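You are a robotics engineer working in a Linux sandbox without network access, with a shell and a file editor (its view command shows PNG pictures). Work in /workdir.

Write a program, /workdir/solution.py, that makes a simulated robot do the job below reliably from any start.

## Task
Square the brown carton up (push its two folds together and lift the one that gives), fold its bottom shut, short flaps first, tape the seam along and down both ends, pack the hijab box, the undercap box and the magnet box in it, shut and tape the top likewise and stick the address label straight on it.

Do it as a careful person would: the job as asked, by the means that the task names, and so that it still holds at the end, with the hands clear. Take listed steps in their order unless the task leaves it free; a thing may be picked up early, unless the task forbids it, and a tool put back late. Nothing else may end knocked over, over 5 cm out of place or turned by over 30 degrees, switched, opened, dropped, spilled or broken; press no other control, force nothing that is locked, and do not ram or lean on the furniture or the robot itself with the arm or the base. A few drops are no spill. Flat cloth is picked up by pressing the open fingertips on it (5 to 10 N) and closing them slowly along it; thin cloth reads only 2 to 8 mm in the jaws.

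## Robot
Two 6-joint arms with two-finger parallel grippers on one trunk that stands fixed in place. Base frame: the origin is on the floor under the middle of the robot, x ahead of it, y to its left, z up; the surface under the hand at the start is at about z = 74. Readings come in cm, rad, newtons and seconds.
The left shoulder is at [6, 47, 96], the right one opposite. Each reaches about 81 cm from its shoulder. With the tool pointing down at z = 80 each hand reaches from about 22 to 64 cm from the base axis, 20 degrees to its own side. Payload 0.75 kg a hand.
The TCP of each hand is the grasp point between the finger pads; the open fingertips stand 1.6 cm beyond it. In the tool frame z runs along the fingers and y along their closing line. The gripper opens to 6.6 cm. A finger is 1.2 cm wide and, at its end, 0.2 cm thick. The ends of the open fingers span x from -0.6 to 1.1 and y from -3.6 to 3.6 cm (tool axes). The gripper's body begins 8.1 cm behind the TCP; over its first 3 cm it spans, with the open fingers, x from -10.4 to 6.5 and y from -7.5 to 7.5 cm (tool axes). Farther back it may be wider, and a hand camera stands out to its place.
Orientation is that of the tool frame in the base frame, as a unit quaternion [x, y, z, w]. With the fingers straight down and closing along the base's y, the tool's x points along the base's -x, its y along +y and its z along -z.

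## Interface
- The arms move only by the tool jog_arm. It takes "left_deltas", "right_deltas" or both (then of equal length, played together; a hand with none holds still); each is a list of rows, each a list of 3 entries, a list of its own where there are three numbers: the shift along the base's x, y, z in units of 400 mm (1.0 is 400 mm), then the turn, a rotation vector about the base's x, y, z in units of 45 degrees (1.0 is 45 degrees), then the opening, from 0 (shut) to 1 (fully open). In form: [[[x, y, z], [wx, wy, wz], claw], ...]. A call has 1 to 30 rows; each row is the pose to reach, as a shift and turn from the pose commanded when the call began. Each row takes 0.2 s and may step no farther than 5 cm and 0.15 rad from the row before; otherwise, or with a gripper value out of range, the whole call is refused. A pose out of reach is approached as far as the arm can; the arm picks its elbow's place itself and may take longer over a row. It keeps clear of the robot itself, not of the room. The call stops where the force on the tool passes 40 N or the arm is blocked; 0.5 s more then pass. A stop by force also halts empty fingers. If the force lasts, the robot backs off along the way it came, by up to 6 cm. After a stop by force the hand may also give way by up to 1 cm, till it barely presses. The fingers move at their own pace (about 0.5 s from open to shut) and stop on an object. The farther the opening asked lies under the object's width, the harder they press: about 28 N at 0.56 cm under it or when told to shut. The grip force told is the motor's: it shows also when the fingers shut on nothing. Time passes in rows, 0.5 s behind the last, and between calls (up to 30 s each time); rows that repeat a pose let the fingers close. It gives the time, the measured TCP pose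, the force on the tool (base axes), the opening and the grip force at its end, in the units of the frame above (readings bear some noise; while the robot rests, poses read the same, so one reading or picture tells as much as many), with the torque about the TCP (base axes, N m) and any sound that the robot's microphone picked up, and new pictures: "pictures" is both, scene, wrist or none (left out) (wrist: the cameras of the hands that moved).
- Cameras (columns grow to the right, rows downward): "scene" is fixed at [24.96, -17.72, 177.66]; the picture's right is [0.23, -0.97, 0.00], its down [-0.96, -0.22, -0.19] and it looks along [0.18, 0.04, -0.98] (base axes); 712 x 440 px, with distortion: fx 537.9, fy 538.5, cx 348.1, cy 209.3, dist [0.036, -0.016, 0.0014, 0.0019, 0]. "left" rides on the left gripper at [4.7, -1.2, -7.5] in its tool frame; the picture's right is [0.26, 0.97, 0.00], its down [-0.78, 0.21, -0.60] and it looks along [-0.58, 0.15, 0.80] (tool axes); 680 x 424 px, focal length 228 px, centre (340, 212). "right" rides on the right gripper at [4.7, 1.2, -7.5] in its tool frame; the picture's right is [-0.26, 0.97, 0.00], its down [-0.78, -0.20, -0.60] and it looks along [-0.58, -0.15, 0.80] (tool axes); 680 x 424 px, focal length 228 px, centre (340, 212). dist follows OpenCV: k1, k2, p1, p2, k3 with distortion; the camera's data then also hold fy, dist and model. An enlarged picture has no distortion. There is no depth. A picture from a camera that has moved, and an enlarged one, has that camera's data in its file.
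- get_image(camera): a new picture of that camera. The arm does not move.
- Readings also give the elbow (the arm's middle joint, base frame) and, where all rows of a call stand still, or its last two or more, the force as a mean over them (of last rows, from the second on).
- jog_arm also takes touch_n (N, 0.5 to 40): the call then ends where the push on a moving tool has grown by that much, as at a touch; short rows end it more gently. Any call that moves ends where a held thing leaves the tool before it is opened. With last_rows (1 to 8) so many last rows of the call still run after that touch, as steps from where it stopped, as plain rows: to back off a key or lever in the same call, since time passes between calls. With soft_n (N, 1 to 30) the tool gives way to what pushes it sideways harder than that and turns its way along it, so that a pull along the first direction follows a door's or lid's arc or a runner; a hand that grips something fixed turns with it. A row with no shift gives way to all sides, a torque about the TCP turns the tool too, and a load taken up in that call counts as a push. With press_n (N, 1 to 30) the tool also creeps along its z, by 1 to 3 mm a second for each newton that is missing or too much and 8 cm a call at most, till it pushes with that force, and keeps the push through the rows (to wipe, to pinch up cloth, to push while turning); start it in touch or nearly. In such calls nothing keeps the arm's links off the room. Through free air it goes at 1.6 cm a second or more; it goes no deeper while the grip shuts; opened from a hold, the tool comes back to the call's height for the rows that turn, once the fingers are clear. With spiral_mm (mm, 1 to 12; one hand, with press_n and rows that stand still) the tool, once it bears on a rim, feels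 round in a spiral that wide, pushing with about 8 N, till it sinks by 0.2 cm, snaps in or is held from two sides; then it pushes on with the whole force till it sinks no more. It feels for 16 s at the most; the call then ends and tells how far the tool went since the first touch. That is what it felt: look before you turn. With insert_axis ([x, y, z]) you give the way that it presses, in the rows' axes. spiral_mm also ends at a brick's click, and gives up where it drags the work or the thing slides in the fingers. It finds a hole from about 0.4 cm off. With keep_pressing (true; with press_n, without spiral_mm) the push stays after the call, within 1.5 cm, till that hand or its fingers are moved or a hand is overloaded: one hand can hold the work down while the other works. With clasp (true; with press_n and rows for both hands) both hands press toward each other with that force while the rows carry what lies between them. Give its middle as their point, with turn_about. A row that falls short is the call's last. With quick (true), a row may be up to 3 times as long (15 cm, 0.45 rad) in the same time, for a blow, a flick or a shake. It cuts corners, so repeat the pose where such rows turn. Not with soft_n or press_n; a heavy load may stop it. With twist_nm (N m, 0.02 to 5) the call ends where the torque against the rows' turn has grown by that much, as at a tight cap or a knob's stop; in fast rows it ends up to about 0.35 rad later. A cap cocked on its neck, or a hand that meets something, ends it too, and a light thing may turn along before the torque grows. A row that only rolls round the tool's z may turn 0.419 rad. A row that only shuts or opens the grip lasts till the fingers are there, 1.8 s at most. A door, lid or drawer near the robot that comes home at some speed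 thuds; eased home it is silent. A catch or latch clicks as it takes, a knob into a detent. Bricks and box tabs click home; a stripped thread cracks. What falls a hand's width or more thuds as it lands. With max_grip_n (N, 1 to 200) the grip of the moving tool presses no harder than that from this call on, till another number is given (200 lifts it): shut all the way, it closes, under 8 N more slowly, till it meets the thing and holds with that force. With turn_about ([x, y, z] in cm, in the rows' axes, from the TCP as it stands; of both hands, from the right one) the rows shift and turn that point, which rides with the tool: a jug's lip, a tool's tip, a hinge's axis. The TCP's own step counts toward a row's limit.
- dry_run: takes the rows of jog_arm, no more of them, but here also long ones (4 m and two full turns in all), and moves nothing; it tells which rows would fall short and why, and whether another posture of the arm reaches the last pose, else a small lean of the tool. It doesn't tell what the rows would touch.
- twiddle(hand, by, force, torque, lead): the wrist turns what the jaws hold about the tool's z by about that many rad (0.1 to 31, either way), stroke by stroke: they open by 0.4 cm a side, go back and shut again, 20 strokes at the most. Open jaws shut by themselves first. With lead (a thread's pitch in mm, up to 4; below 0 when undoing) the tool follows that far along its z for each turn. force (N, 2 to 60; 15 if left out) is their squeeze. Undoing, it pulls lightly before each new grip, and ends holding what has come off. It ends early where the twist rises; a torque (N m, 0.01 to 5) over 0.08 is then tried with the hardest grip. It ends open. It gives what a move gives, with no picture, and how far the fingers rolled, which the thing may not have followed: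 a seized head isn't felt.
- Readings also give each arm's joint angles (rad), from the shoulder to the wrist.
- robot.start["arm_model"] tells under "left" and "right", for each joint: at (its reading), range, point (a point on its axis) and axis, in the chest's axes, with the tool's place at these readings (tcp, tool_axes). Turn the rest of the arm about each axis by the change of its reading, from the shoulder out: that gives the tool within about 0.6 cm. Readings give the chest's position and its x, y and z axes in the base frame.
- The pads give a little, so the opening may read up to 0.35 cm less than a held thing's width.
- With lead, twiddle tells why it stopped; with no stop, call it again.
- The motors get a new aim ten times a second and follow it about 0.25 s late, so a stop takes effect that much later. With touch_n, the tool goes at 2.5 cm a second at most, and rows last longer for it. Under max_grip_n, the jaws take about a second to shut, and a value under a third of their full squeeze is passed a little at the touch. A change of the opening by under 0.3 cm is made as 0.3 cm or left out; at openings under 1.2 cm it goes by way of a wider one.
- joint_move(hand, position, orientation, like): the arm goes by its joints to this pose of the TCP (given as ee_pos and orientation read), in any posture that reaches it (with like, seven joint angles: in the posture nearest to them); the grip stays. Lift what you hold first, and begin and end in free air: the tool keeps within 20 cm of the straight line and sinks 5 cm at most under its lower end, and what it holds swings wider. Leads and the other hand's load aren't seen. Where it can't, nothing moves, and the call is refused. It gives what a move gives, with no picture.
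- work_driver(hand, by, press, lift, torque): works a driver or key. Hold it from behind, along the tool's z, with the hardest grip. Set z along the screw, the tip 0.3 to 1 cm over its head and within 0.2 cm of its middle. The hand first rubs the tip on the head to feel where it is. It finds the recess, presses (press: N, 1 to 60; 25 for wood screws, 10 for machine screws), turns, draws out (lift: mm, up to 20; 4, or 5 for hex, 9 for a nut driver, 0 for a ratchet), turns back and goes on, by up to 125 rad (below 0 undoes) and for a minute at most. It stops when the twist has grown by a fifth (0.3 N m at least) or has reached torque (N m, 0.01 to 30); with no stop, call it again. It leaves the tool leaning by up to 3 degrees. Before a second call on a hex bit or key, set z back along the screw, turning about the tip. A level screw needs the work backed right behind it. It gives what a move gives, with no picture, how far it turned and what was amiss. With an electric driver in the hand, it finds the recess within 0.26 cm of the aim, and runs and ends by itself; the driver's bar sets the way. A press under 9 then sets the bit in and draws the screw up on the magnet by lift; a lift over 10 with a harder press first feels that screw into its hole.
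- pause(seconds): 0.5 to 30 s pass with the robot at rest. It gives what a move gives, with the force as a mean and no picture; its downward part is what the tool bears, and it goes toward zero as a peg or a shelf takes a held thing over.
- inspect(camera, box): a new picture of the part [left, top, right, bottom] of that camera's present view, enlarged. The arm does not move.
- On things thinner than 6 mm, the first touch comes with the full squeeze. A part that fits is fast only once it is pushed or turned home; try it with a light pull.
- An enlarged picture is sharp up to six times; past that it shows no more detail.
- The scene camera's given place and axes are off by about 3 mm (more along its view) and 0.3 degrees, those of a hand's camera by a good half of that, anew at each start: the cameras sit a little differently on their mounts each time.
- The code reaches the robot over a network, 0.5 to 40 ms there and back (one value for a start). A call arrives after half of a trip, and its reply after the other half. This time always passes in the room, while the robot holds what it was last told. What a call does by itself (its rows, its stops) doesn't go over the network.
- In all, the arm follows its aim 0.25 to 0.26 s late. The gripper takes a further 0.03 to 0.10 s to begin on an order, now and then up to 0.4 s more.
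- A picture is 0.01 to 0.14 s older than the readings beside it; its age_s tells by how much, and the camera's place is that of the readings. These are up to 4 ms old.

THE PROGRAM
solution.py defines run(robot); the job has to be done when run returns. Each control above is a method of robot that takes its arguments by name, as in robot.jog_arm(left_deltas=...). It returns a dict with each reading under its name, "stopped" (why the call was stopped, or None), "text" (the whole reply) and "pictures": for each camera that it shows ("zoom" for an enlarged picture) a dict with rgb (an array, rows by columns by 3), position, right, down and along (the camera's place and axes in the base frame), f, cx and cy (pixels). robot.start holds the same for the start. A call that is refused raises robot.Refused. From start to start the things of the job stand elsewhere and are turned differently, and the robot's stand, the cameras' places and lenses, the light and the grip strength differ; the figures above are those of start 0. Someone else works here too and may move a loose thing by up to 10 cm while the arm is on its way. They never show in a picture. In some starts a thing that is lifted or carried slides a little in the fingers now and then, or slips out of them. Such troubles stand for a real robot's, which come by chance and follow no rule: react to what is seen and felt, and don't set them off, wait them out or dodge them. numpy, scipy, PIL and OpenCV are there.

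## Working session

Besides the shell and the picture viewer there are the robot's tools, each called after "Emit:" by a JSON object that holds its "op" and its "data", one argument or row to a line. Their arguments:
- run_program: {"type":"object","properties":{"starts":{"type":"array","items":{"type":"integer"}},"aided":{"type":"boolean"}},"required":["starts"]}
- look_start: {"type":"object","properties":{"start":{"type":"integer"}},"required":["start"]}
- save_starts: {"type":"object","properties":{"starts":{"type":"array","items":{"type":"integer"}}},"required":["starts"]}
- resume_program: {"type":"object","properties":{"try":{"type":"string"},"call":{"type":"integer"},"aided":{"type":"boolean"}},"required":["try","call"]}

Start 0 reads:
time: 0.0
left_ee_pos: [34.64, 6.39, 102.21]
left_orientation: [0.001, 1.0, 0.007, -0.004]
left_contact_force: [0.7, -1.1, 0.4]
left_moment: [0.03, -0.02, 0.0]
left_opening: 6.59
left_gripper_force: 0.1
left_joint angles: [0.956, 0.525, 0.0, 0.939, 0.0, 1.695, 0.953]
left_elbow: [17.62, 30.5, 119.0]
right_ee_pos: [40.8, -35.44, 101.38]
right_orientation: [0.0, 1.0, -0.001, -0.006]
right_contact_force: [-0.3, -0.1, 0.6]
right_moment: [0.0, 0.01, 0.02]
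right_opening: 6.59
right_gripper_force: 0.1
right_joint angles: [0.319, 0.042, 0.0, 1.674, 0.002, 1.438, 0.318]
right_elbow: [12.9, -44.71, 125.7]
chest position: [0.02, 0.0, 95.98]
chest axes: [[1.0, 0.0, 0.0], [0.0, 1.0, 0.0], [0.0, 0.0, 1.0]]
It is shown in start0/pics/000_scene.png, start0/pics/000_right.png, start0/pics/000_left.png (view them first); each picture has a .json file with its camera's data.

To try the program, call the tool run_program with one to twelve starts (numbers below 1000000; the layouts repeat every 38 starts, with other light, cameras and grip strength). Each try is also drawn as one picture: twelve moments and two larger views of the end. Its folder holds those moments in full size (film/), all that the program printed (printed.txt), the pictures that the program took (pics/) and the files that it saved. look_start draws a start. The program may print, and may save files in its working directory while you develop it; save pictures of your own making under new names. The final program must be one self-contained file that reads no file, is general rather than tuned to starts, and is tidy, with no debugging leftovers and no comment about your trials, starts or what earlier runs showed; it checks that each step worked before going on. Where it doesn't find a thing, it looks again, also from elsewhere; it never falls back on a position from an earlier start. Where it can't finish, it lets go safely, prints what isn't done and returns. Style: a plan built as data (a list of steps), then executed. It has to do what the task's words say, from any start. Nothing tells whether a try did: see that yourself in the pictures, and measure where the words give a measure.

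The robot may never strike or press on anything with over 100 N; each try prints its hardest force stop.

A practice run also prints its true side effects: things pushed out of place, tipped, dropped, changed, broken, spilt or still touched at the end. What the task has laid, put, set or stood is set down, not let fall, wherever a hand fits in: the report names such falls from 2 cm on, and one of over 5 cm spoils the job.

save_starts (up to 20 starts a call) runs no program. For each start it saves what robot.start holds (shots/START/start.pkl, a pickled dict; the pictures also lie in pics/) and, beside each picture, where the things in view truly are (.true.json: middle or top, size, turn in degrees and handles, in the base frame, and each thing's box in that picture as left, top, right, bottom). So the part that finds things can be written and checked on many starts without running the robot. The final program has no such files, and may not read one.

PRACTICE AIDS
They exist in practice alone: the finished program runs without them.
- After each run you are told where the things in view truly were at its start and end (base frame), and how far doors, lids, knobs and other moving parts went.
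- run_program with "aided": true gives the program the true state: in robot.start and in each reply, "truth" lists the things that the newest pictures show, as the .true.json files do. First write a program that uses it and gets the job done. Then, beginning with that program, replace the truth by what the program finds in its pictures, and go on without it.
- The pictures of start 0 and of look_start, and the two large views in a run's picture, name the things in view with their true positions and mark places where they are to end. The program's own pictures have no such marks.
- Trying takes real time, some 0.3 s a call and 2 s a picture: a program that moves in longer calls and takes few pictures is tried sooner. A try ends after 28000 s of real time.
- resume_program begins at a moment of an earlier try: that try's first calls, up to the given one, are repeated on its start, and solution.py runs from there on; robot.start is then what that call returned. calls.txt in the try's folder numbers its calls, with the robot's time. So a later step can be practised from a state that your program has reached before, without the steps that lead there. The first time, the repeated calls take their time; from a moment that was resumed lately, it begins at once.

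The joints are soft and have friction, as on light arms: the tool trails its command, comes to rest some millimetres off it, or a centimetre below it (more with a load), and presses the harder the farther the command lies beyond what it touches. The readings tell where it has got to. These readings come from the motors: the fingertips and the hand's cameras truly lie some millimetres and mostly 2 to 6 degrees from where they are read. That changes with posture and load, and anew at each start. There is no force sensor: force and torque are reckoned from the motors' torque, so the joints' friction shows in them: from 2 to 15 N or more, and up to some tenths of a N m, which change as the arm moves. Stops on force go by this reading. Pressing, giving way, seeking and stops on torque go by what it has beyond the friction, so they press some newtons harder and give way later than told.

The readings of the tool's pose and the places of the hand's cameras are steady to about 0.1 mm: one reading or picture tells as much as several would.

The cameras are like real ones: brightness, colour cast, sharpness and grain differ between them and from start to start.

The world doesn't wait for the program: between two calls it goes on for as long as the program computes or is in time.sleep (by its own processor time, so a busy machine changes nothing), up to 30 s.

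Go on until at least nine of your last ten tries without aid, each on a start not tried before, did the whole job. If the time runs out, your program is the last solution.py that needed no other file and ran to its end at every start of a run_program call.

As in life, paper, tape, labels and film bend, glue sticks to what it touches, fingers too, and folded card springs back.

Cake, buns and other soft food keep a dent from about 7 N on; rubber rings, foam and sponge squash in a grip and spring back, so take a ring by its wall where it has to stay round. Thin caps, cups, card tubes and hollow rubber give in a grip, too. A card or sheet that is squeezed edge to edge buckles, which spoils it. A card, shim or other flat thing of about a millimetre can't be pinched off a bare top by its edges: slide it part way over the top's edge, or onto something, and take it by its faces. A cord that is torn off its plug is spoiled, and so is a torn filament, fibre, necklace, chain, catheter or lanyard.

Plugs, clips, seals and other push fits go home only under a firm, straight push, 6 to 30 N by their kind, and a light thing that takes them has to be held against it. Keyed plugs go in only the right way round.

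```bash
cd /workdir; ls -laR . | head -50; nproc; free -g; python3 -c "import numpy, scipy, cv2, PIL; print(numpy.__version__, scipy.__version__, cv2.__version__, PIL.__version__)"; python3 --version
```

```text
.:
total 16
drwxr-xr-x  4 agent agent 4096 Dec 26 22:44 .
drwxr-xr-x 22 root  root  4096 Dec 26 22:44 ..
drwxr-xr-x  2 agent agent 4096 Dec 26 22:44 pics
drwxr-xr-x  3 agent agent 4096 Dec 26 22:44 start0

./pics:
total 8
drwxr-xr-x 2 agent agent 4096 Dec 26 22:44 .
drwxr-xr-x 4 agent agent 4096 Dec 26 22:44 ..

./start0:
total 12
drwxr-xr-x 3 agent agent 4096 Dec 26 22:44 .
drwxr-xr-x 4 agent agent 4096 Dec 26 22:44 ..
drwxr-xr-x 2 agent agent 4096 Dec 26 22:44 pics

./start0/pics:
total 1172
drwxr-xr-x 2 agent agent   4096 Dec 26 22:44 .
drwxr-xr-x 3 agent agent   4096 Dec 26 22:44 ..
-rw-r--r-- 1 agent agent    193 Jan  1  1970 000_left.json
-rw-r--r-- 1 agent agent 380722 Jan  1  1970 000_left.png
-rw-r--r-- 1 agent agent    199 Jan  1  1970 000_right.json
-rw-r--r-- 1 agent agent 346147 Jan  1  1970 000_right.png
-rw-r--r-- 1 agent agent    273 Jan  1  1970 000_scene.json
-rw-r--r-- 1 agent agent 447870 Jan  1  1970 000_scene.png
2
               total        used        free      shared  buff/cache   available
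Mem:               3           0           3           0           0           3
Swap:              0           0           0
2.3.5 1.16.1 4.12.0 12.3.0
Python 3.13.15
```

View /workdir/start0/pics/000_scene.png

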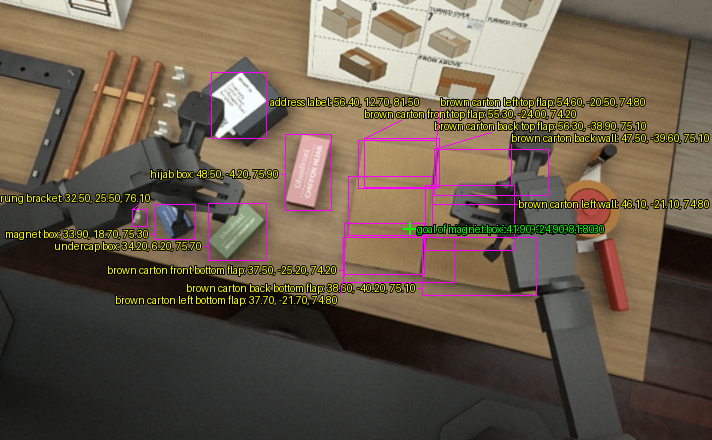

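View /workdir/start0/pics/000_right.png

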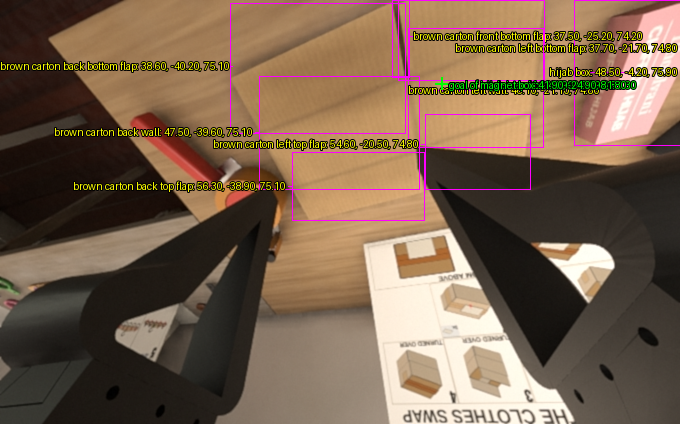

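View /workdir/start0/pics/000_left.png

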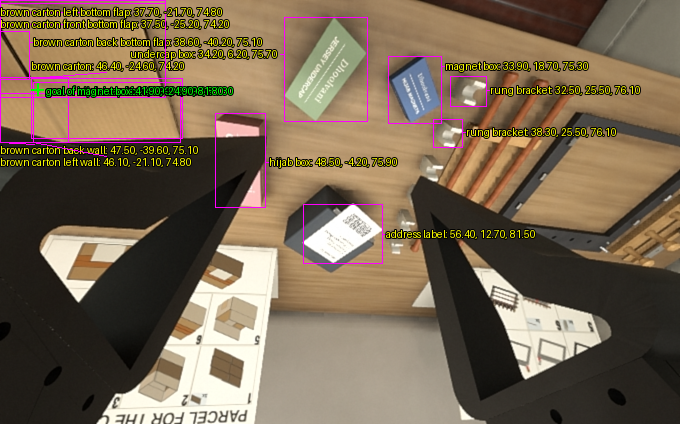

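Emit:
{"op": "save_starts", "data": {
  "starts": [0,1,2,3,4,5,6,7,8,9,10,11,12,13,14,15,16,17,18,19]
}}

```text
shots/0: start.pkl, pics/000_scene.true.json, pics/000_right.true.json, pics/000_left.true.json
shots/1: start.pkl, pics/000_scene.true.json, pics/000_right.true.json, pics/000_left.true.json
shots/2: start.pkl, pics/000_scene.true.json, pics/000_right.true.json, pics/000_left.true.json
shots/3: start.pkl, pics/000_scene.true.json, pics/000_right.true.json, pics/000_left.true.json
shots/4: start.pkl, pics/000_scene.true.json, pics/000_right.true.json, pics/000_left.true.json
shots/5: start.pkl, pics/000_scene.true.json, pics/000_right.true.json, pics/000_left.true.json
shots/6: start.pkl, pics/000_scene.true.json, pics/000_right.true.json, pics/000_left.true.json
shots/7: start.pkl, pics/000_scene.true.json, pics/000_right.true.json, pics/000_left.true.json
shots/8: start.pkl, pics/000_scene.true.json, pics/000_right.true.json, pics/000_left.true.json
shots/9: start.pkl, pics/000_scene.true.json, pics/000_right.true.json, pics/000_left.true.json
shots/10: start.pkl, pics/000_scene.true.json, pics/000_right.true.json, pics/000_left.true.json
shots/11: start.pkl, pics/000_scene.true.json, pics/000_right.true.json, pics/000_left.true.json
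shots/12: start.pkl, pics/000_scene.true.json, pics/000_right.true.json, pics/000_left.true.json
shots/13: start.pkl, pics/000_scene.true.json, pics/000_right.true.json, pics/000_left.true.json
shots/14: start.pkl, pics/000_scene.true.json, pics/000_right.true.json, pics/000_left.true.json
shots/15: start.pkl, pics/000_scene.true.json, pics/000_right.true.json, pics/000_left.true.json
shots/16: start.pkl, pics/000_scene.true.json, pics/000_right.true.json, pics/000_left.true.json
shots/17: start.pkl, pics/000_scene.true.json, pics/000_right.true.json, pics/000_left.true.json
shots/18: start.pkl, pics/000_scene.true.json, pics/000_right.true.json, pics/000_left.true.json
shots/19: start.pkl, pics/000_scene.true.json, pics/000_right.true.json, pics/000_left.true.json
```

```bash
cd /workdir; cat start0/pics/*.json; echo; ls -R shots | head -40
```

```text
{"position": [30.03, 4.99, 109.83], "right": [-0.2534, 0.9672, 0.0148], "down": [0.7816, 0.1958, 0.5922], "along": [0.57, 0.1616, -0.8056], "f": 228.2, "cx": 340.0, "cy": 212.0, "age_s": 0.113}{"position": [36.21, -34.23, 109.01], "right": [0.2553, 0.9668, -0.0055], "down": [0.7835, -0.2036, 0.5871], "along": [0.5665, -0.1543, -0.8094], "f": 228.2, "cx": 340.0, "cy": 212.0, "age_s": 0.123}{"position": [24.96, -17.72, 177.66], "right": [0.2287, -0.9735, 0.0], "down": [-0.9562, -0.2246, -0.1875], "along": [0.1826, 0.0429, -0.9823], "f": 537.9, "cx": 348.1, "cy": 209.3, "fy": 538.5, "dist": [0.036, -0.016, 0.0014, 0.0019, 0], "model": "radial", "age_s": 0.126}
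shots:
0
1
10
11
12
13
14
15
16
17
18
19
2
3
4
5
6
7
8
9

shots/0:
pics
start.pkl

shots/0/pics:
000_left.json
000_left.png
000_left.true.json
000_right.json
000_right.png
000_right.true.json
000_scene.json
000_scene.png
000_scene.true.json

shots/1:
pics
start.pkl
```

```bash
cd /workdir; python3 -c "
import json,pickle
t=json.load(open('shots/0/pics/000_scene.true.json'))
print(json.dumps(t)[:200])
for x in (t if isinstance(t,list) else t.items()): print(x)
s=pickle.load(open('shots/0/start.pkl','rb'))
for k,v in s.items():
    if k!='pictures': print(k, ':', v)
print({k:{kk:(vv if kk!='rgb' else vv.shape) for kk,vv in v.items()} for k,v in s['pictures'].items()})
"
```

```text
{"time_s": 0.0, "things": [{"name": "brown carton", "centre": [46.4, -24.6, 74.2], "size": [22.0, 10.1, 0.4], "yaw": -86.0, "tilt": 0, "foot_top_z": [74.0, 74.3]}, {"name": "hijab box", "centre": [48.
('time_s', 0.0)
('things', [{'name': 'brown carton', 'centre': [46.4, -24.6, 74.2], 'size': [22.0, 10.1, 0.4], 'yaw': -86.0, 'tilt': 0, 'foot_top_z': [74.0, 74.3]}, {'name': 'hijab box', 'centre': [48.5, -4.2, 75.9], 'size': [13.5, 5.5, 3.8], 'yaw': 1.0, 'tilt': 0, 'foot_top_z': [74.0, 77.8], 'box': [285, 134, 331, 210]}, {'name': 'brown carton inside', 'top': [41.9, -24.9, 81.8], 'size': [20.8, 13.8], 'yaw': -86.0}, {'name': 'undercap box', 'centre': [34.2, 6.2, 75.7], 'size': [10.0, 5.0, 3.4], 'yaw': -29.0, 'tilt': 0, 'foot_top_z': [74.0, 77.4], 'box': [208, 203, 266, 260]}, {'name': 'magnet box', 'centre': [33.9, 18.7, 75.3], 'size': [6.5, 4.5, 2.6], 'yaw': 44.0, 'tilt': 0, 'foot_top_z': [74.0, 76.6], 'box': [155, 204, 195, 239]}, {'name': 'address label', 'centre': [56.4, 12.7, 81.5], 'size': [7.6, 11.4, 0.0], 'yaw': -126.0, 'tilt': 0, 'foot_top_z': [81.4, 81.6], 'box': [211, 72, 266, 138]},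 {'name': 'brown carton back bottom flap', 'centre': [38.6, -40.2, 75.1], 'handles': [[35.9, -44.0, 75.1]], 'moves': 'turns', 'axis': [0.07, -1.0, 0.0], 'pivot': [42.4, -39.9, 75.1], 'now': 0.0, 'shut_open': [90.0, 0.0], 'box': [422, 237, 536, 295]}, {'name': 'brown carton back wall', 'centre': [47.5, -39.6, 75.1], 'moves': 'turns', 'axis': [-1.0, -0.07, 0.0], 'pivot': [48.2, -50.5, 74.9], 'now': 178.0, 'shut_open': [90.0, 0.0], 'box': [425, 185, 514, 250]}, {'name': 'brown carton front bottom flap', 'centre': [37.5, -25.2, 74.2], 'handles': [[34.3, -21.9, 74.2]], 'moves': 'turns', 'axis': [-0.07, 1.0, 0.0], 'pivot': [41.3, -25.0, 74.2], 'now': 0.0, 'shut_open': [90.0, 0.0], 'box': [343, 237, 455, 282]}, {'name': 'brown carton left bottom flap', 'centre': [37.7, -21.7, 74.8], 'handles': [[34.9, -24.3, 74.9]], 'moves': 'turns', 'axis': [0.07, -1.0, 0.03], 'pivot': [41.5, -21.4, 74.8], 'now': 0.0, 'shut_open': [90.0, 0.0], 'box': [344, 223, 424, 274]}, {'name': 'brown carton back top flap', 'centre': [56.3, -38.9, 75.1], 'handles': [[59.3, -38.7, 75.1]], 'moves': 'turns', 'axis': [-0.07, 1.0, 0.0], 'pivot': [52.5, -39.2, 75.1], 'now': 0.0, 'shut_open': [90.0, 0.0], 'box': [434, 149, 548, 195]}, {'name': 'brown carton left wall', 'centre': [46.1, -21.1, 74.8], 'moves': 'turns', 'axis': [-1.0, -0.07, 0.0], 'pivot': [46.7, -28.6, 74.9], 'now': 2.0, 'shut_open': [90.0, 0.0], 'box': [348, 176, 432, 235]}, {'name': 'rung bracket', 'centre': [32.5, 25.5, 76.1], 'size': [1.6, 2.6, 4.2], 'yaw': -94.0, 'tilt': 0, 'foot_top_z': [74.0, 78.2], 'box': [132, 209, 147, 226]}, {'name': 'rung bracket', 'centre': [38.3, 25.5, 76.1], 'size': [1.6, 2.6, 4.2], 'yaw': -90.0, 'tilt': 0, 'foot_top_z': [74.0, 78.2]}, {'name': 'brown carton front top flap', 'centre': [55.3, -24.0, 74.2], 'handles':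 [[58.2, -23.8, 74.2]], 'moves': 'turns', 'axis': [0.07, -1.0, 0.0], 'pivot': [51.4, -24.2, 74.2], 'now': 0.0, 'shut_open': [90.0, 0.0], 'box': [364, 138, 439, 187]}, {'name': 'brown carton left top flap', 'centre': [54.6, -20.5, 74.8], 'handles': [[57.6, -20.3, 74.8]], 'moves': 'turns', 'axis': [-0.07, 1.0, -0.03], 'pivot': [50.8, -20.8, 74.8], 'now': 0.0, 'shut_open': [90.0, 0.0], 'box': [358, 140, 436, 188]}])
stopped : None
text : time: 0.0
left_ee_pos: [34.64, 6.39, 102.21]
left_orientation: [0.001, 1.0, 0.007, -0.004]
left_contact_force: [0.7, -1.1, 0.4]
left_moment: [0.03, -0.02, 0.0]
left_opening: 6.59
left_gripper_force: 0.1
left_joint angles: [0.956, 0.525, 0.0, 0.939, 0.0, 1.695, 0.953]
left_elbow: [17.62, 30.5, 119.0]
right_ee_pos: [40.8, -35.44, 101.38]
right_orientation: [0.0, 1.0, -0.001, -0.006]
right_contact_force: [-0.3, -0.1, 0.6]
right_moment: [0.0, 0.01, 0.02]
right_opening: 6.59
right_gripper_force: 0.1
right_joint angles: [0.319, 0.042, 0.0, 1.674, 0.002, 1.438, 0.318]
right_elbow: [12.9, -44.71, 125.7]
chest position: [0.02, 0.0, 95.98]
chest axes: [[1.0, 0.0, 0.0], [0.0, 1.0, 0.0], [0.0, 0.0, 1.0]]
time : 0.0
left_ee_pos : [34.64, 6.39, 102.21]
left_orientation : [0.001, 1.0, 0.007, -0.004]
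left_contact_force : [0.7, -1.1, 0.4]
left_moment : [0.03, -0.02, 0.0]
left_opening : 6.59
left_gripper_force : 0.1
left_joint angles : [0.956, 0.525, 0.0, 0.939, 0.0, 1.695, 0.953]
left_elbow : [17.62, 30.5, 119.0]
right_ee_pos : [40.8, -35.44, 101.38]
right_orientation : [0.0, 1.0, -0.001, -0.006]
right_contact_force : [-0.3, -0.1, 0.6]
right_moment : [0.0, 0.01, 0.02]
right_opening : 6.59
right_gripper_force : 0.1
right_joint angles : [0.319, 0.042, 0.0, 1.674, 0.002, 1.438, 0.318]
right_elbow : [12.9, -44.71, 125.7]
chest position : [0.02, 0.0, 95.98]
chest axes : [[1.0, 0.0, 0.0], [0.0, 1.0, 0.0], [0.0, 0.0, 1.0]]
arm_model : {'left': {'at': [0.95679, 0.52482, 0.0, 0.93899, -0.00017, 1.69384, 0.9533], 'range': [[-3.05433, 3.05433], [-1.81514, 1.22173], [0.0, 0.0], [0.03491, 3.10669], [-3.05433, 3.05433], [-1.8326, 2.19911], [-3.05433, 3.05433]], 'point': [[6.0, 47.0, -4.81], [6.0, 47.0, 0.0], [6.0, 47.0, 0.0], [17.63, 30.5, 22.98], [29.09, 14.25, 25.11], [34.82, 6.12, 26.18], [34.72, 6.26, 15.71]], 'axis': [[0.0, 0.0, -1.0], [0.8173, 0.5762, 0.0], [0.0, 0.0, 0.0], [0.8173, 0.5762, 0.0], [-0.5729, 0.8127, -0.1067], [0.8173, 0.5762, 0.0001], [0.0092, -0.0133, 0.9999]], 'slides': [False, False, False, False, False, False, False], 'tcp': [34.64, 6.39, 6.21], 'tool_axes': [[-1.0, 0.0025, 0.0084], [0.0026, 0.9999, 0.0132], [-0.0084, 0.0133, -0.9999]]}, 'right': {'at': [0.31974, 0.04276, 0.0, 1.67447, 0.00209, 1.43745, 0.31817], 'range': [[-3.05433, 3.05433], [-1.81514, 1.22173], [0.0, 0.0], [0.03491, 3.10669], [-3.05433, 3.05433], [-1.8326, 2.19911], [-3.05433, 3.05433]], 'point': [[6.0, -47.0, -4.8], [6.0, -47.0, 0.0], [6.0, -47.0, 0.0], [12.86, -44.73, 29.72], [31.65, -38.51, 26.8], [41.04, -35.4, 25.34], [40.9, -35.42, 14.87]], 'axis': [[0.0, 0.0, 1.0], [-0.3143, 0.9493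, 0.0], [0.0, 0.0, 0.0], [-0.3143, 0.9493, 0.0], [0.9392, 0.3109, -0.1459], [-0.314, 0.9494, 0.002], [-0.0131, -0.0022, -0.9999]], 'slides': [False, False, False, False, False, False, False], 'tcp': [40.79, -35.44, 5.37], 'tool_axes': [[-0.9999, -0.0005, 0.0123], [-0.0006, 1.0, -0.0022], [-0.0123, -0.0022, -0.9999]]}}
{'scene': {'position': array([ 24.96, -17.72, 177.66]), 'right': array([ 0.2287, -0.9735,  0.    ]), 'down': array([-0.9562, -0.2246, -0.1875]), 'along': array([ 0.1826,  0.0429, -0.9823]), 'f': 537.9, 'cx': 348.1, 'cy': 209.3, 'fy': 538.5, 'dist': array([ 0.036 , -0.016 ,  0.0014,  0.0019,  0.    ]), 'model': 'radial', 'age_s': 0.126, 'rgb': (440, 712, 3)}, 'right': {'position': array([ 36.21, -34.23, 109.01]), 'right': array([ 0.2553,  0.9668, -0.0055]), 'down': array([ 0.7835, -0.2036,  0.5871]), 'along': array([ 0.5665, -0.1543, -0.8094]), 'f': 228.2, 'cx': 340.0, 'cy': 212.0, 'age_s': 0.123, 'rgb': (424, 680, 3)}, 'left': {'position': array([ 30.03,   4.99, 109.83]), 'right': array([-0.2534,  0.9672,  0.0148]), 'down': array([0.7816, 0.1958, 0.5922]), 'along': array([ 0.57  ,  0.1616, -0.8056]), 'f': 228.2, 'cx': 340.0, 'cy': 212.0, 'age_s': 0.113, 'rgb': (424, 680, 3)}}
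```

Emit:
{"op": "save_starts", "data": {
  "starts": [20,21,22,23,24,25,26,27,28,29,30,31,32,33,34,35,36,37]
}}

```text
shots/20: start.pkl, pics/000_scene.true.json, pics/000_right.true.json, pics/000_left.true.json
shots/21: start.pkl, pics/000_scene.true.json, pics/000_right.true.json, pics/000_left.true.json
shots/22: start.pkl, pics/000_scene.true.json, pics/000_right.true.json, pics/000_left.true.json
shots/23: start.pkl, pics/000_scene.true.json, pics/000_right.true.json, pics/000_left.true.json
shots/24: start.pkl, pics/000_scene.true.json, pics/000_right.true.json, pics/000_left.true.json
shots/25: start.pkl, pics/000_scene.true.json, pics/000_right.true.json, pics/000_left.true.json
shots/26: start.pkl, pics/000_scene.true.json, pics/000_right.true.json, pics/000_left.true.json
shots/27: start.pkl, pics/000_scene.true.json, pics/000_right.true.json, pics/000_left.true.json
shots/28: start.pkl, pics/000_scene.true.json, pics/000_right.true.json, pics/000_left.true.json
shots/29: start.pkl, pics/000_scene.true.json, pics/000_right.true.json, pics/000_left.true.json
shots/30: start.pkl, pics/000_scene.true.json, pics/000_right.true.json, pics/000_left.true.json
shots/31: start.pkl, pics/000_scene.true.json, pics/000_right.true.json, pics/000_left.true.json
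shots/32: start.pkl, pics/000_scene.true.json, pics/000_right.true.json, pics/000_left.true.json
shots/33: start.pkl, pics/000_scene.true.json, pics/000_right.true.json, pics/000_left.true.json
shots/34: start.pkl, pics/000_scene.true.json, pics/000_right.true.json, pics/000_left.true.json
shots/35: start.pkl, pics/000_scene.true.json, pics/000_right.true.json, pics/000_left.true.json
shots/36: start.pkl, pics/000_scene.true.json, pics/000_right.true.json, pics/000_left.true.json
shots/37: start.pkl, pics/000_scene.true.json, pics/000_right.true.json, pics/000_left.true.json
```

```bash
cd /workdir; mkdir -p v; python3 -c "
from PIL import Image
for g in range(4):
    W=Image.new('RGB',(712*3,440*4))
    for i in range(12):
        k=g*12+i
        if k<38: W.paste(Image.open(f'shots/{k}/pics/000_scene.png'),((i%3)*712,(i//3)*440))
    W.save(f'v/m{g}.png')
Image.open('shots/0/pics/000_scene.png').resize((1780,1100),Image.LANCZOS).save('v/s0.png')
"
python3 -c "
import json,pickle
for k in range(38):
    t=json.load(open(f'shots/{k}/pics/000_scene.true.json'))['things']
    s=pickle.load(open(f'shots/{k}/start.pkl','rb'))
    d={x['name']:x for x in t}
    o=[]
    for n in ['brown carton','hijab box','undercap box','magnet box','address label']:
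        x=d.get(n)
        o.append(f\"{x['centre']} {x['yaw']}\" if x else 'none')
    print(k,' | '.join(o), s['left_elbow'], s['pictures']['scene']['position'])
    print('     ',[d[n]['size'] for n in ['brown carton','hijab box','undercap box','magnet box','address label'] if n in d],[n for n in d if 'carton' not in n and n not in ['hijab box','undercap box','magnet box','address label']])
"
```

```text
0 [46.4, -24.6, 74.2] -86.0 | [48.5, -4.2, 75.9] 1.0 | [34.2, 6.2, 75.7] -29.0 | [33.9, 18.7, 75.3] 44.0 | [56.4, 12.7, 81.5] -126.0 [17.62, 30.5, 119.0] [ 24.96 -17.72 177.66]
      [[22.0, 10.1, 0.4], [13.5, 5.5, 3.8], [10.0, 5.0, 3.4], [6.5, 4.5, 2.6], [7.6, 11.4, 0.0]] ['rung bracket']
1 [47.6, -5.5, 74.2] -75.0 | [52.5, 12.8, 75.9] -165.0 | [57.2, 25.8, 75.7] -105.0 | [37.5, 27.2, 75.3] -15.0 | [69.2, 20.1, 81.5] -93.0 [18.2, 42.2, 123.61] [ 24.32  -2.58 171.49]
      [[22.0, 10.1, 0.4], [13.5, 5.5, 3.8], [10.0, 5.0, 3.4], [6.5, 4.5, 2.6], [7.6, 11.4, 0.0]] ['rung bracket', 'rung']
2 [36.6, -14.4, 74.2] -84.0 | [52.5, 5.6, 75.9] 5.0 | [34.7, 27.3, 75.7] 76.0 | [38.0, 14.2, 75.3] 115.0 | [53.0, 20.3, 81.5] -111.0 [14.59, 36.11, 123.2] [ 27.87   5.25 177.69]
      [[22.0, 10.1, 0.4], [13.5, 5.5, 3.8], [10.0, 5.0, 3.4], [6.5, 4.5, 2.6], [7.6, 11.4, 0.0]] ['label feeder', 'rung bracket']
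3 [44.0, -15.5, 74.2] -90.0 | [32.8, 5.4, 75.9] -3.0 | [52.5, 1.5, 75.7] -29.0 | [30.3, 22.7, 75.3] 153.0 | [56.0, 14.0, 81.5] -90.0 [16.39, 32.88, 121.1] [ 27.32  -1.74 179.23]
      [[22.0, 10.1, 0.4], [13.5, 5.5, 3.8], [10.0, 5.0, 3.4], [6.5, 4.5, 2.6], [7.6, 11.4, 0.0]] ['rung bracket', 'label feeder']
4 [46.0, -6.6, 74.2] -78.0 | [39.3, 20.2, 75.9] -77.0 | [55.9, 15.4, 75.7] -165.0 | [43.9, 33.8, 75.3] 28.0 | [54.8, 30.6, 81.5] -94.0 [12.9, 38.61, 124.6] [ 23.94 -10.06 177.29]
      [[22.0, 10.1, 0.4], [13.5, 5.5, 3.8], [10.0, 5.0, 3.4], [6.5, 4.5, 2.6], [7.6, 11.4, 0.0]] ['rung bracket']
5 none | [34.0, 11.6, 75.9] -94.0 | [34.0, 25.9, 75.7] -97.0 | [54.8, 19.0, 75.3] 121.0 | [66.2, 14.8, 81.5] -83.0 [15.19, 38.81, 123.99] [ 27.46   3.26 176.54]
      [[13.5, 5.5, 3.8], [10.0, 5.0, 3.4], [6.5, 4.5, 2.6], [7.6, 11.4, 0.0]] ['rung bracket']
6 [44.1, -18.1, 74.2] -94.0 | [41.7, 1.1, 75.9] 2.0 | [35.1, 8.3, 75.7] 3.0 | [36.0, 23.7, 75.3] -159.0 | [51.5, 20.5, 81.5] -80.0 [16.61, 32.6, 120.9] [  9.85 -83.71 185.13]
      [[22.0, 10.1, 0.4], [13.5, 5.5, 3.8], [10.0, 5.0, 3.4], [6.5, 4.5, 2.6], [7.6, 11.4, 0.0]] []
7 [36.4, -12.8, 74.2] -75.0 | [46.8, 6.5, 75.9] 2.0 | [31.0, 15.3, 75.7] -136.0 | [43.4, 21.4, 75.3] -15.0 | [58.7, 20.7, 81.5] -55.0 [14.41, 36.42, 123.41] [ 24.88  12.44 172.25]
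      [[22.0, 10.1, 0.4], [13.5, 5.5, 3.8], [10.0, 5.0, 3.4], [6.5, 4.5, 2.6], [7.6, 11.4, 0.0]] ['rung bracket']
8 [45.7, -12.1, 74.2] -109.0 | [36.2, 6.3, 75.9] 5.0 | [42.3, 20.5, 75.7] 155.0 | [31.2, 25.1, 75.3] -58.0 | [57.9, 20.6, 81.5] -95.0 [14.8, 39.12, 124.21] [ 30.11 -38.77 174.31]
      [[22.0, 10.1, 0.4], [13.5, 5.5, 3.8], [10.0, 5.0, 3.4], [6.5, 4.5, 2.6], [7.6, 11.4, 0.0]] ['rung bracket']
9 [44.0, -10.5, 74.2] -90.0 | [40.2, 25.1, 75.9] -7.0 | [36.0, 16.8, 75.7] -3.0 | [49.4, 4.8, 75.3] -105.0 | [56.0, 19.0, 81.5] -90.0 [12.1, 36.39, 123.98] [ 28.27  24.33 174.  ]
      [[22.0, 10.1, 0.4], [13.5, 5.5, 3.8], [10.0, 5.0, 3.4], [6.5, 4.5, 2.6], [7.6, 11.4, 0.0]] ['rung bracket']
10 [38.9, -12.4, 74.2] -86.0 | [44.0, 14.5, 75.9] -120.0 | [31.1, 13.8, 75.7] 18.0 | [38.8, 28.4, 75.3] 109.0 | [57.0, 12.6, 81.5] -98.0 [15.9, 39.9, 124.0] [2.0000e-01 1.7130e+01 2.1018e+02]
      [[22.0, 10.1, 0.4], [13.5, 5.5, 3.8], [10.0, 5.0, 3.4], [6.5, 4.5, 2.6], [7.6, 11.4, 0.0]] ['rung bracket']
11 [41.6, -6.8, 74.2] -58.0 | [44.3, 21.5, 75.9] -99.0 | [32.9, 17.1, 75.7] 25.0 | [38.8, 38.4, 75.3] -69.0 | [64.2, 25.5, 81.5] -115.0 [12.11, 39.7, 125.08] [ 27.91 -19.56 175.56]
      [[22.0, 10.1, 0.4], [13.5, 5.5, 3.8], [10.0, 5.0, 3.4], [6.5, 4.5, 2.6], [7.6, 11.4, 0.0]] ['rung bracket']
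12 [42.6, -14.0, 74.2] -113.0 | [35.5, 9.5, 75.9] 24.0 | [36.9, 24.4, 75.7] -94.0 | [55.3, 6.1, 75.3] -96.0 | [50.7, 20.2, 81.5] -63.0 [15.58, 34.4, 122.2] [ 25.95  92.53 160.66]
      [[22.0, 10.1, 0.4], [13.5, 5.5, 3.8], [10.0, 5.0, 3.4], [6.5, 4.5, 2.6], [7.6, 11.4, 0.0]] ['label feeder', 'rung bracket']
13 [39.4, -13.2, 74.2] -82.0 | [45.4, 9.2, 75.9] 178.0 | [38.2, 19.3, 75.7] -1.0 | [32.9, 6.3, 75.3] 95.0 | [52.8, 24.0, 81.5] -79.0 [14.7, 36.01, 123.21] [ 28.16 -15.15 177.39]
      [[22.0, 10.1, 0.4], [13.5, 5.5, 3.8], [10.0, 5.0, 3.4], [6.5, 4.5, 2.6], [7.6, 11.4, 0.0]] ['rung bracket', 'label feeder']
14 [50.1, -20.2, 74.2] -71.0 | [41.6, 0.1, 75.9] 173.0 | [29.5, 17.3, 75.7] 100.0 | [41.4, 16.2, 75.3] 84.0 | [60.0, 1.2, 81.5] -82.0 [14.3, 31.7, 121.1] [ 23.17   1.29 176.22]
      [[22.0, 10.1, 0.4], [13.5, 5.5, 3.8], [10.0, 5.0, 3.4], [6.5, 4.5, 2.6], [7.6, 11.4, 0.0]] ['rung bracket']
15 none | [44.4, 4.9, 75.9] 1.0 | [62.8, 6.3, 75.7] 146.0 | [48.5, 26.1, 75.3] -59.0 | [61.0, 19.0, 81.5] -90.0 [15.37, 38.5, 123.89] [ -8.09 -96.38 150.92]
      [[13.5, 5.5, 3.8], [10.0, 5.0, 3.4], [6.5, 4.5, 2.6], [7.6, 11.4, 0.0]] ['rung bracket', 'label feeder']
16 [44.2, -25.1, 74.2] -90.0 | [41.6, -7.5, 75.9] 8.0 | [36.0, 6.8, 75.7] -3.0 | [42.9, 17.3, 75.3] 164.0 | [56.0, 9.0, 81.5] -90.0 [16.98, 31.79, 120.09] [ 29.5  -26.89 177.12]
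      [[22.0, 10.1, 0.4], [13.5, 5.5, 3.8], [10.0, 5.0, 3.4], [6.5, 4.5, 2.6], [7.6, 11.4, 0.0]] ['rung bracket']
17 [38.5, -8.0, 74.2] -91.0 | [35.2, 7.8, 75.9] 177.0 | [33.3, 17.3, 75.7] 1.0 | [55.8, 26.2, 75.3] 68.0 | [53.6, 12.3, 81.5] -80.0 [12.4, 39.3, 124.91] [ 12.53   2.7  214.77]
      [[22.0, 10.1, 0.4], [13.5, 5.5, 3.8], [10.0, 5.0, 3.4], [6.5, 4.5, 2.6], [7.6, 11.4, 0.0]] ['rung bracket']
18 [45.3, -11.3, 74.2] -105.0 | [42.1, 5.9, 75.9] -5.0 | [40.2, 18.4, 75.7] -147.0 | [40.0, 29.8, 75.3] -60.0 | [60.8, 11.4, 81.5] -65.0 [17.0, 36.59, 122.6] [ 19.12  11.56 209.28]
      [[22.0, 10.1, 0.4], [13.5, 5.5, 3.8], [10.0, 5.0, 3.4], [6.5, 4.5, 2.6], [7.6, 11.4, 0.0]] ['label feeder', 'rung bracket']
19 [36.8, -12.2, 74.2] -87.0 | [38.4, 8.1, 75.9] 11.0 | [34.2, 20.6, 75.7] -162.0 | [45.8, 20.0, 75.3] -59.0 | [56.5, 14.9, 81.5] -87.0 [12.61, 35.43, 123.5] [ -4.54  18.8  208.93]
      [[22.0, 10.1, 0.4], [13.5, 5.5, 3.8], [10.0, 5.0, 3.4], [6.5, 4.5, 2.6], [7.6, 11.4, 0.0]] ['rung bracket']
20 [48.4, -13.1, 74.2] -94.0 | [37.5, 8.0, 75.9] 2.0 | [49.8, 5.1, 75.7] -98.0 | [37.3, 27.8, 75.3] 108.0 | [56.0, 19.0, 81.5] -90.0 [16.7, 37.01, 122.79] [ 27.87   2.93 177.03]
      [[22.0, 10.1, 0.4], [13.5, 5.5, 3.8], [10.0, 5.0, 3.4], [6.5, 4.5, 2.6], [7.6, 11.4, 0.0]] ['rung bracket', 'label feeder']
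21 [48.4, -10.8, 74.2] -87.0 | [48.9, 6.4, 75.9] -7.0 | [31.3, 23.5, 75.7] -89.0 | [44.5, 25.6, 75.3] -117.0 | [57.5, 21.8, 81.5] -73.0 [13.21, 38.2, 124.4] [ 26.25  11.6  175.26]
      [[22.0, 10.1, 0.4], [13.5, 5.5, 3.8], [10.0, 5.0, 3.4], [6.5, 4.5, 2.6], [7.6, 11.4, 0.0]] ['rung bracket']
22 [38.6, -7.2, 74.2] -85.0 | [48.9, 30.0, 75.9] -92.0 | [47.6, 11.6, 75.7] 17.0 | [34.1, 22.8, 75.3] -104.0 | [60.0, 24.3, 81.5] -60.0 [14.2, 43.01, 125.22] [ 24.42  11.15 175.62]
      [[22.0, 10.1, 0.4], [13.5, 5.5, 3.8], [10.0, 5.0, 3.4], [6.5, 4.5, 2.6], [7.6, 11.4, 0.0]] ['rung bracket', 'rung']
23 [44.6, -18.8, 74.2] -74.0 | [36.2, 4.6, 75.9] 0.0 | [31.3, 21.0, 75.7] -99.0 | [40.8, 14.7, 75.3] -166.0 | [63.5, 9.8, 81.5] -90.0 [15.8, 34.01, 121.89] [ 29.2  -26.34 176.42]
      [[22.0, 10.1, 0.4], [13.5, 5.5, 3.8], [10.0, 5.0, 3.4], [6.5, 4.5, 2.6], [7.6, 11.4, 0.0]] ['rung bracket']
24 [50.6, -21.2, 74.2] -86.0 | [47.0, -1.5, 75.9] -10.0 | [32.8, -1.4, 75.7] 8.0 | [33.7, 8.2, 75.3] -114.0 | [53.6, 11.0, 81.5] -67.0 [16.3, 33.1, 121.2] [ 21.07 -16.95 174.02]
      [[22.0, 10.1, 0.4], [13.5, 5.5, 3.8], [10.0, 5.0, 3.4], [6.5, 4.5, 2.6], [7.6, 11.4, 0.0]] ['rung bracket']
25 [34.1, -23.6, 74.2] -82.0 | [48.7, 1.9, 75.9] -79.0 | [35.6, 2.7, 75.7] 0.0 | [33.9, -6.0, 75.3] 8.0 | [58.3, 12.4, 81.5] -89.0 [16.21, 26.1, 115.91] [ 26.95 -12.29 177.64]
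      [[22.0, 10.1, 0.4], [13.5, 5.5, 3.8], [10.0, 5.0, 3.4], [6.5, 4.5, 2.6], [7.6, 11.4, 0.0]] ['rung bracket']
26 [49.2, -7.9, 74.2] -80.0 | [61.2, 10.6, 75.9] -174.0 | [44.5, 12.5, 75.7] -58.0 | [48.4, 27.4, 75.3] 30.0 | [63.2, 29.5, 81.5] -126.0 [14.1, 36.89, 123.71] [ 40.08 -20.85 180.9 ]
      [[22.0, 10.1, 0.4], [13.5, 5.5, 3.8], [10.0, 5.0, 3.4], [6.5, 4.5, 2.6], [7.6, 11.4, 0.0]] ['red tape gun', 'rung bracket']
27 none | [40.5, 7.7, 75.9] -157.0 | [44.9, 18.8, 75.7] -177.0 | [34.2, 27.3, 75.3] 177.0 | [64.3, 12.9, 81.5] -100.0 [11.3, 37.89, 124.7] [ 26.32 -13.34 175.86]
      [[13.5, 5.5, 3.8], [10.0, 5.0, 3.4], [6.5, 4.5, 2.6], [7.6, 11.4, 0.0]] ['rung bracket']
28 [42.1, -11.9, 74.2] -60.0 | [40.4, 7.2, 75.9] -11.0 | [36.4, 16.4, 75.7] -8.0 | [32.0, 28.5, 75.3] 133.0 | [54.3, 21.8, 81.5] -58.0 [13.4, 37.89, 124.31] [ 23.81 -32.91 171.83]
      [[22.0, 10.1, 0.4], [13.5, 5.5, 3.8], [10.0, 5.0, 3.4], [6.5, 4.5, 2.6], [7.6, 11.4, 0.0]] ['rung bracket']
29 none | [46.6, 16.0, 75.9] -173.0 | [59.7, 31.6, 75.7] 159.0 | [43.2, 28.8, 75.3] 136.0 | [65.0, 16.7, 81.5] -92.0 [12.32, 39.29, 124.91] [ 27.82 -29.73 177.81]
      [[13.5, 5.5, 3.8], [10.0, 5.0, 3.4], [6.5, 4.5, 2.6], [7.6, 11.4, 0.0]] ['rung bracket']
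30 [40.5, -9.5, 74.2] -80.0 | [42.9, 10.7, 75.9] -144.0 | [31.0, 24.4, 75.7] -91.0 | [46.9, 27.0, 75.3] 4.0 | [63.4, 16.5, 81.5] -124.0 [12.42, 39.19, 124.9] [ 28.02  -0.97 182.18]
      [[22.0, 10.1, 0.4], [13.5, 5.5, 3.8], [10.0, 5.0, 3.4], [6.5, 4.5, 2.6], [7.6, 11.4, 0.0]] ['rung bracket']
31 none | [54.5, 0.5, 75.9] -172.0 | [38.0, 15.4, 75.7] 5.0 | [42.2, 3.3, 75.3] 175.0 | [57.4, 16.4, 81.5] -119.0 [17.1, 31.6, 120.01] [ 30.88 -21.   173.44]
      [[13.5, 5.5, 3.8], [10.0, 5.0, 3.4], [6.5, 4.5, 2.6], [7.6, 11.4, 0.0]] ['rung bracket', 'label feeder', 'rung']
32 [33.1, -23.1, 74.2] -85.0 | [42.7, 3.0, 75.9] 176.0 | [36.2, 13.9, 75.7] 10.0 | [46.5, 14.6, 75.3] -86.0 | [58.0, 12.1, 81.5] -64.0 [18.51, 28.7, 117.12] [ 27.81 -13.71 174.45]
      [[22.0, 10.1, 0.4], [13.5, 5.5, 3.8], [10.0, 5.0, 3.4], [6.5, 4.5, 2.6], [7.6, 11.4, 0.0]] ['label feeder', 'rung bracket']
33 [44.0, -10.5, 74.2] -90.0 | [36.2, 6.2, 75.9] 179.0 | [36.0, 16.8, 75.7] -3.0 | [47.8, 5.0, 75.3] 88.0 | [56.0, 19.0, 81.5] -90.0 [19.0, 33.8, 120.29] [ 26.54 -34.   171.93]
      [[22.0, 10.1, 0.4], [13.5, 5.5, 3.8], [10.0, 5.0, 3.4], [6.5, 4.5, 2.6], [7.6, 11.4, 0.0]] ['label feeder', 'rung bracket']
34 [47.3, -12.2, 74.2] -128.0 | [42.8, 9.6, 75.9] -21.0 | [33.6, 21.7, 75.7] -133.0 | [45.2, 25.0, 75.3] 35.0 | [58.6, 20.6, 81.5] -124.0 [16.48, 39.42, 123.71] [ 29.17   8.35 174.04]
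      [[22.0, 10.1, 0.4], [13.5, 5.5, 3.8], [10.0, 5.0, 3.4], [6.5, 4.5, 2.6], [7.6, 11.4, 0.0]] ['rung bracket', 'label feeder', 'rung']
35 [38.6, -20.6, 74.2] -79.0 | [39.7, 0.9, 75.9] -87.0 | [46.5, 15.4, 75.7] -104.0 | [32.7, 13.7, 75.3] 136.0 | [56.0, 1.4, 81.5] -97.0 [18.71, 28.18, 116.61] [ 18.36   1.97 182.46]
      [[22.0, 10.1, 0.4], [13.5, 5.5, 3.8], [10.0, 5.0, 3.4], [6.5, 4.5, 2.6], [7.6, 11.4, 0.0]] ['rung bracket', 'label feeder']
36 none | [32.9, -2.3, 75.9] -128.0 | [49.5, 9.3, 75.7] -29.0 | [41.8, 20.3, 75.3] 91.0 | [63.0, 6.8, 81.5] -80.0 [13.5, 33.5, 122.4] [ 21.6    8.7  174.47]
      [[13.5, 5.5, 3.8], [10.0, 5.0, 3.4], [6.5, 4.5, 2.6], [7.6, 11.4, 0.0]] ['red tape gun', 'rung bracket']
37 [43.5, -29.9, 74.2] -102.0 | [40.3, -1.4, 75.9] 91.0 | [32.6, 12.5, 75.7] -27.0 | [52.2, 20.3, 75.3] -4.0 | [54.3, 2.0, 81.5] -71.0 [17.99, 29.6, 118.09] [ 28.43   0.57 178.62]
      [[22.0, 10.1, 0.4], [13.5, 5.5, 3.8], [10.0, 5.0, 3.4], [6.5, 4.5, 2.6], [7.6, 11.4, 0.0]] ['rung bracket', 'label feeder', 'rung']
```

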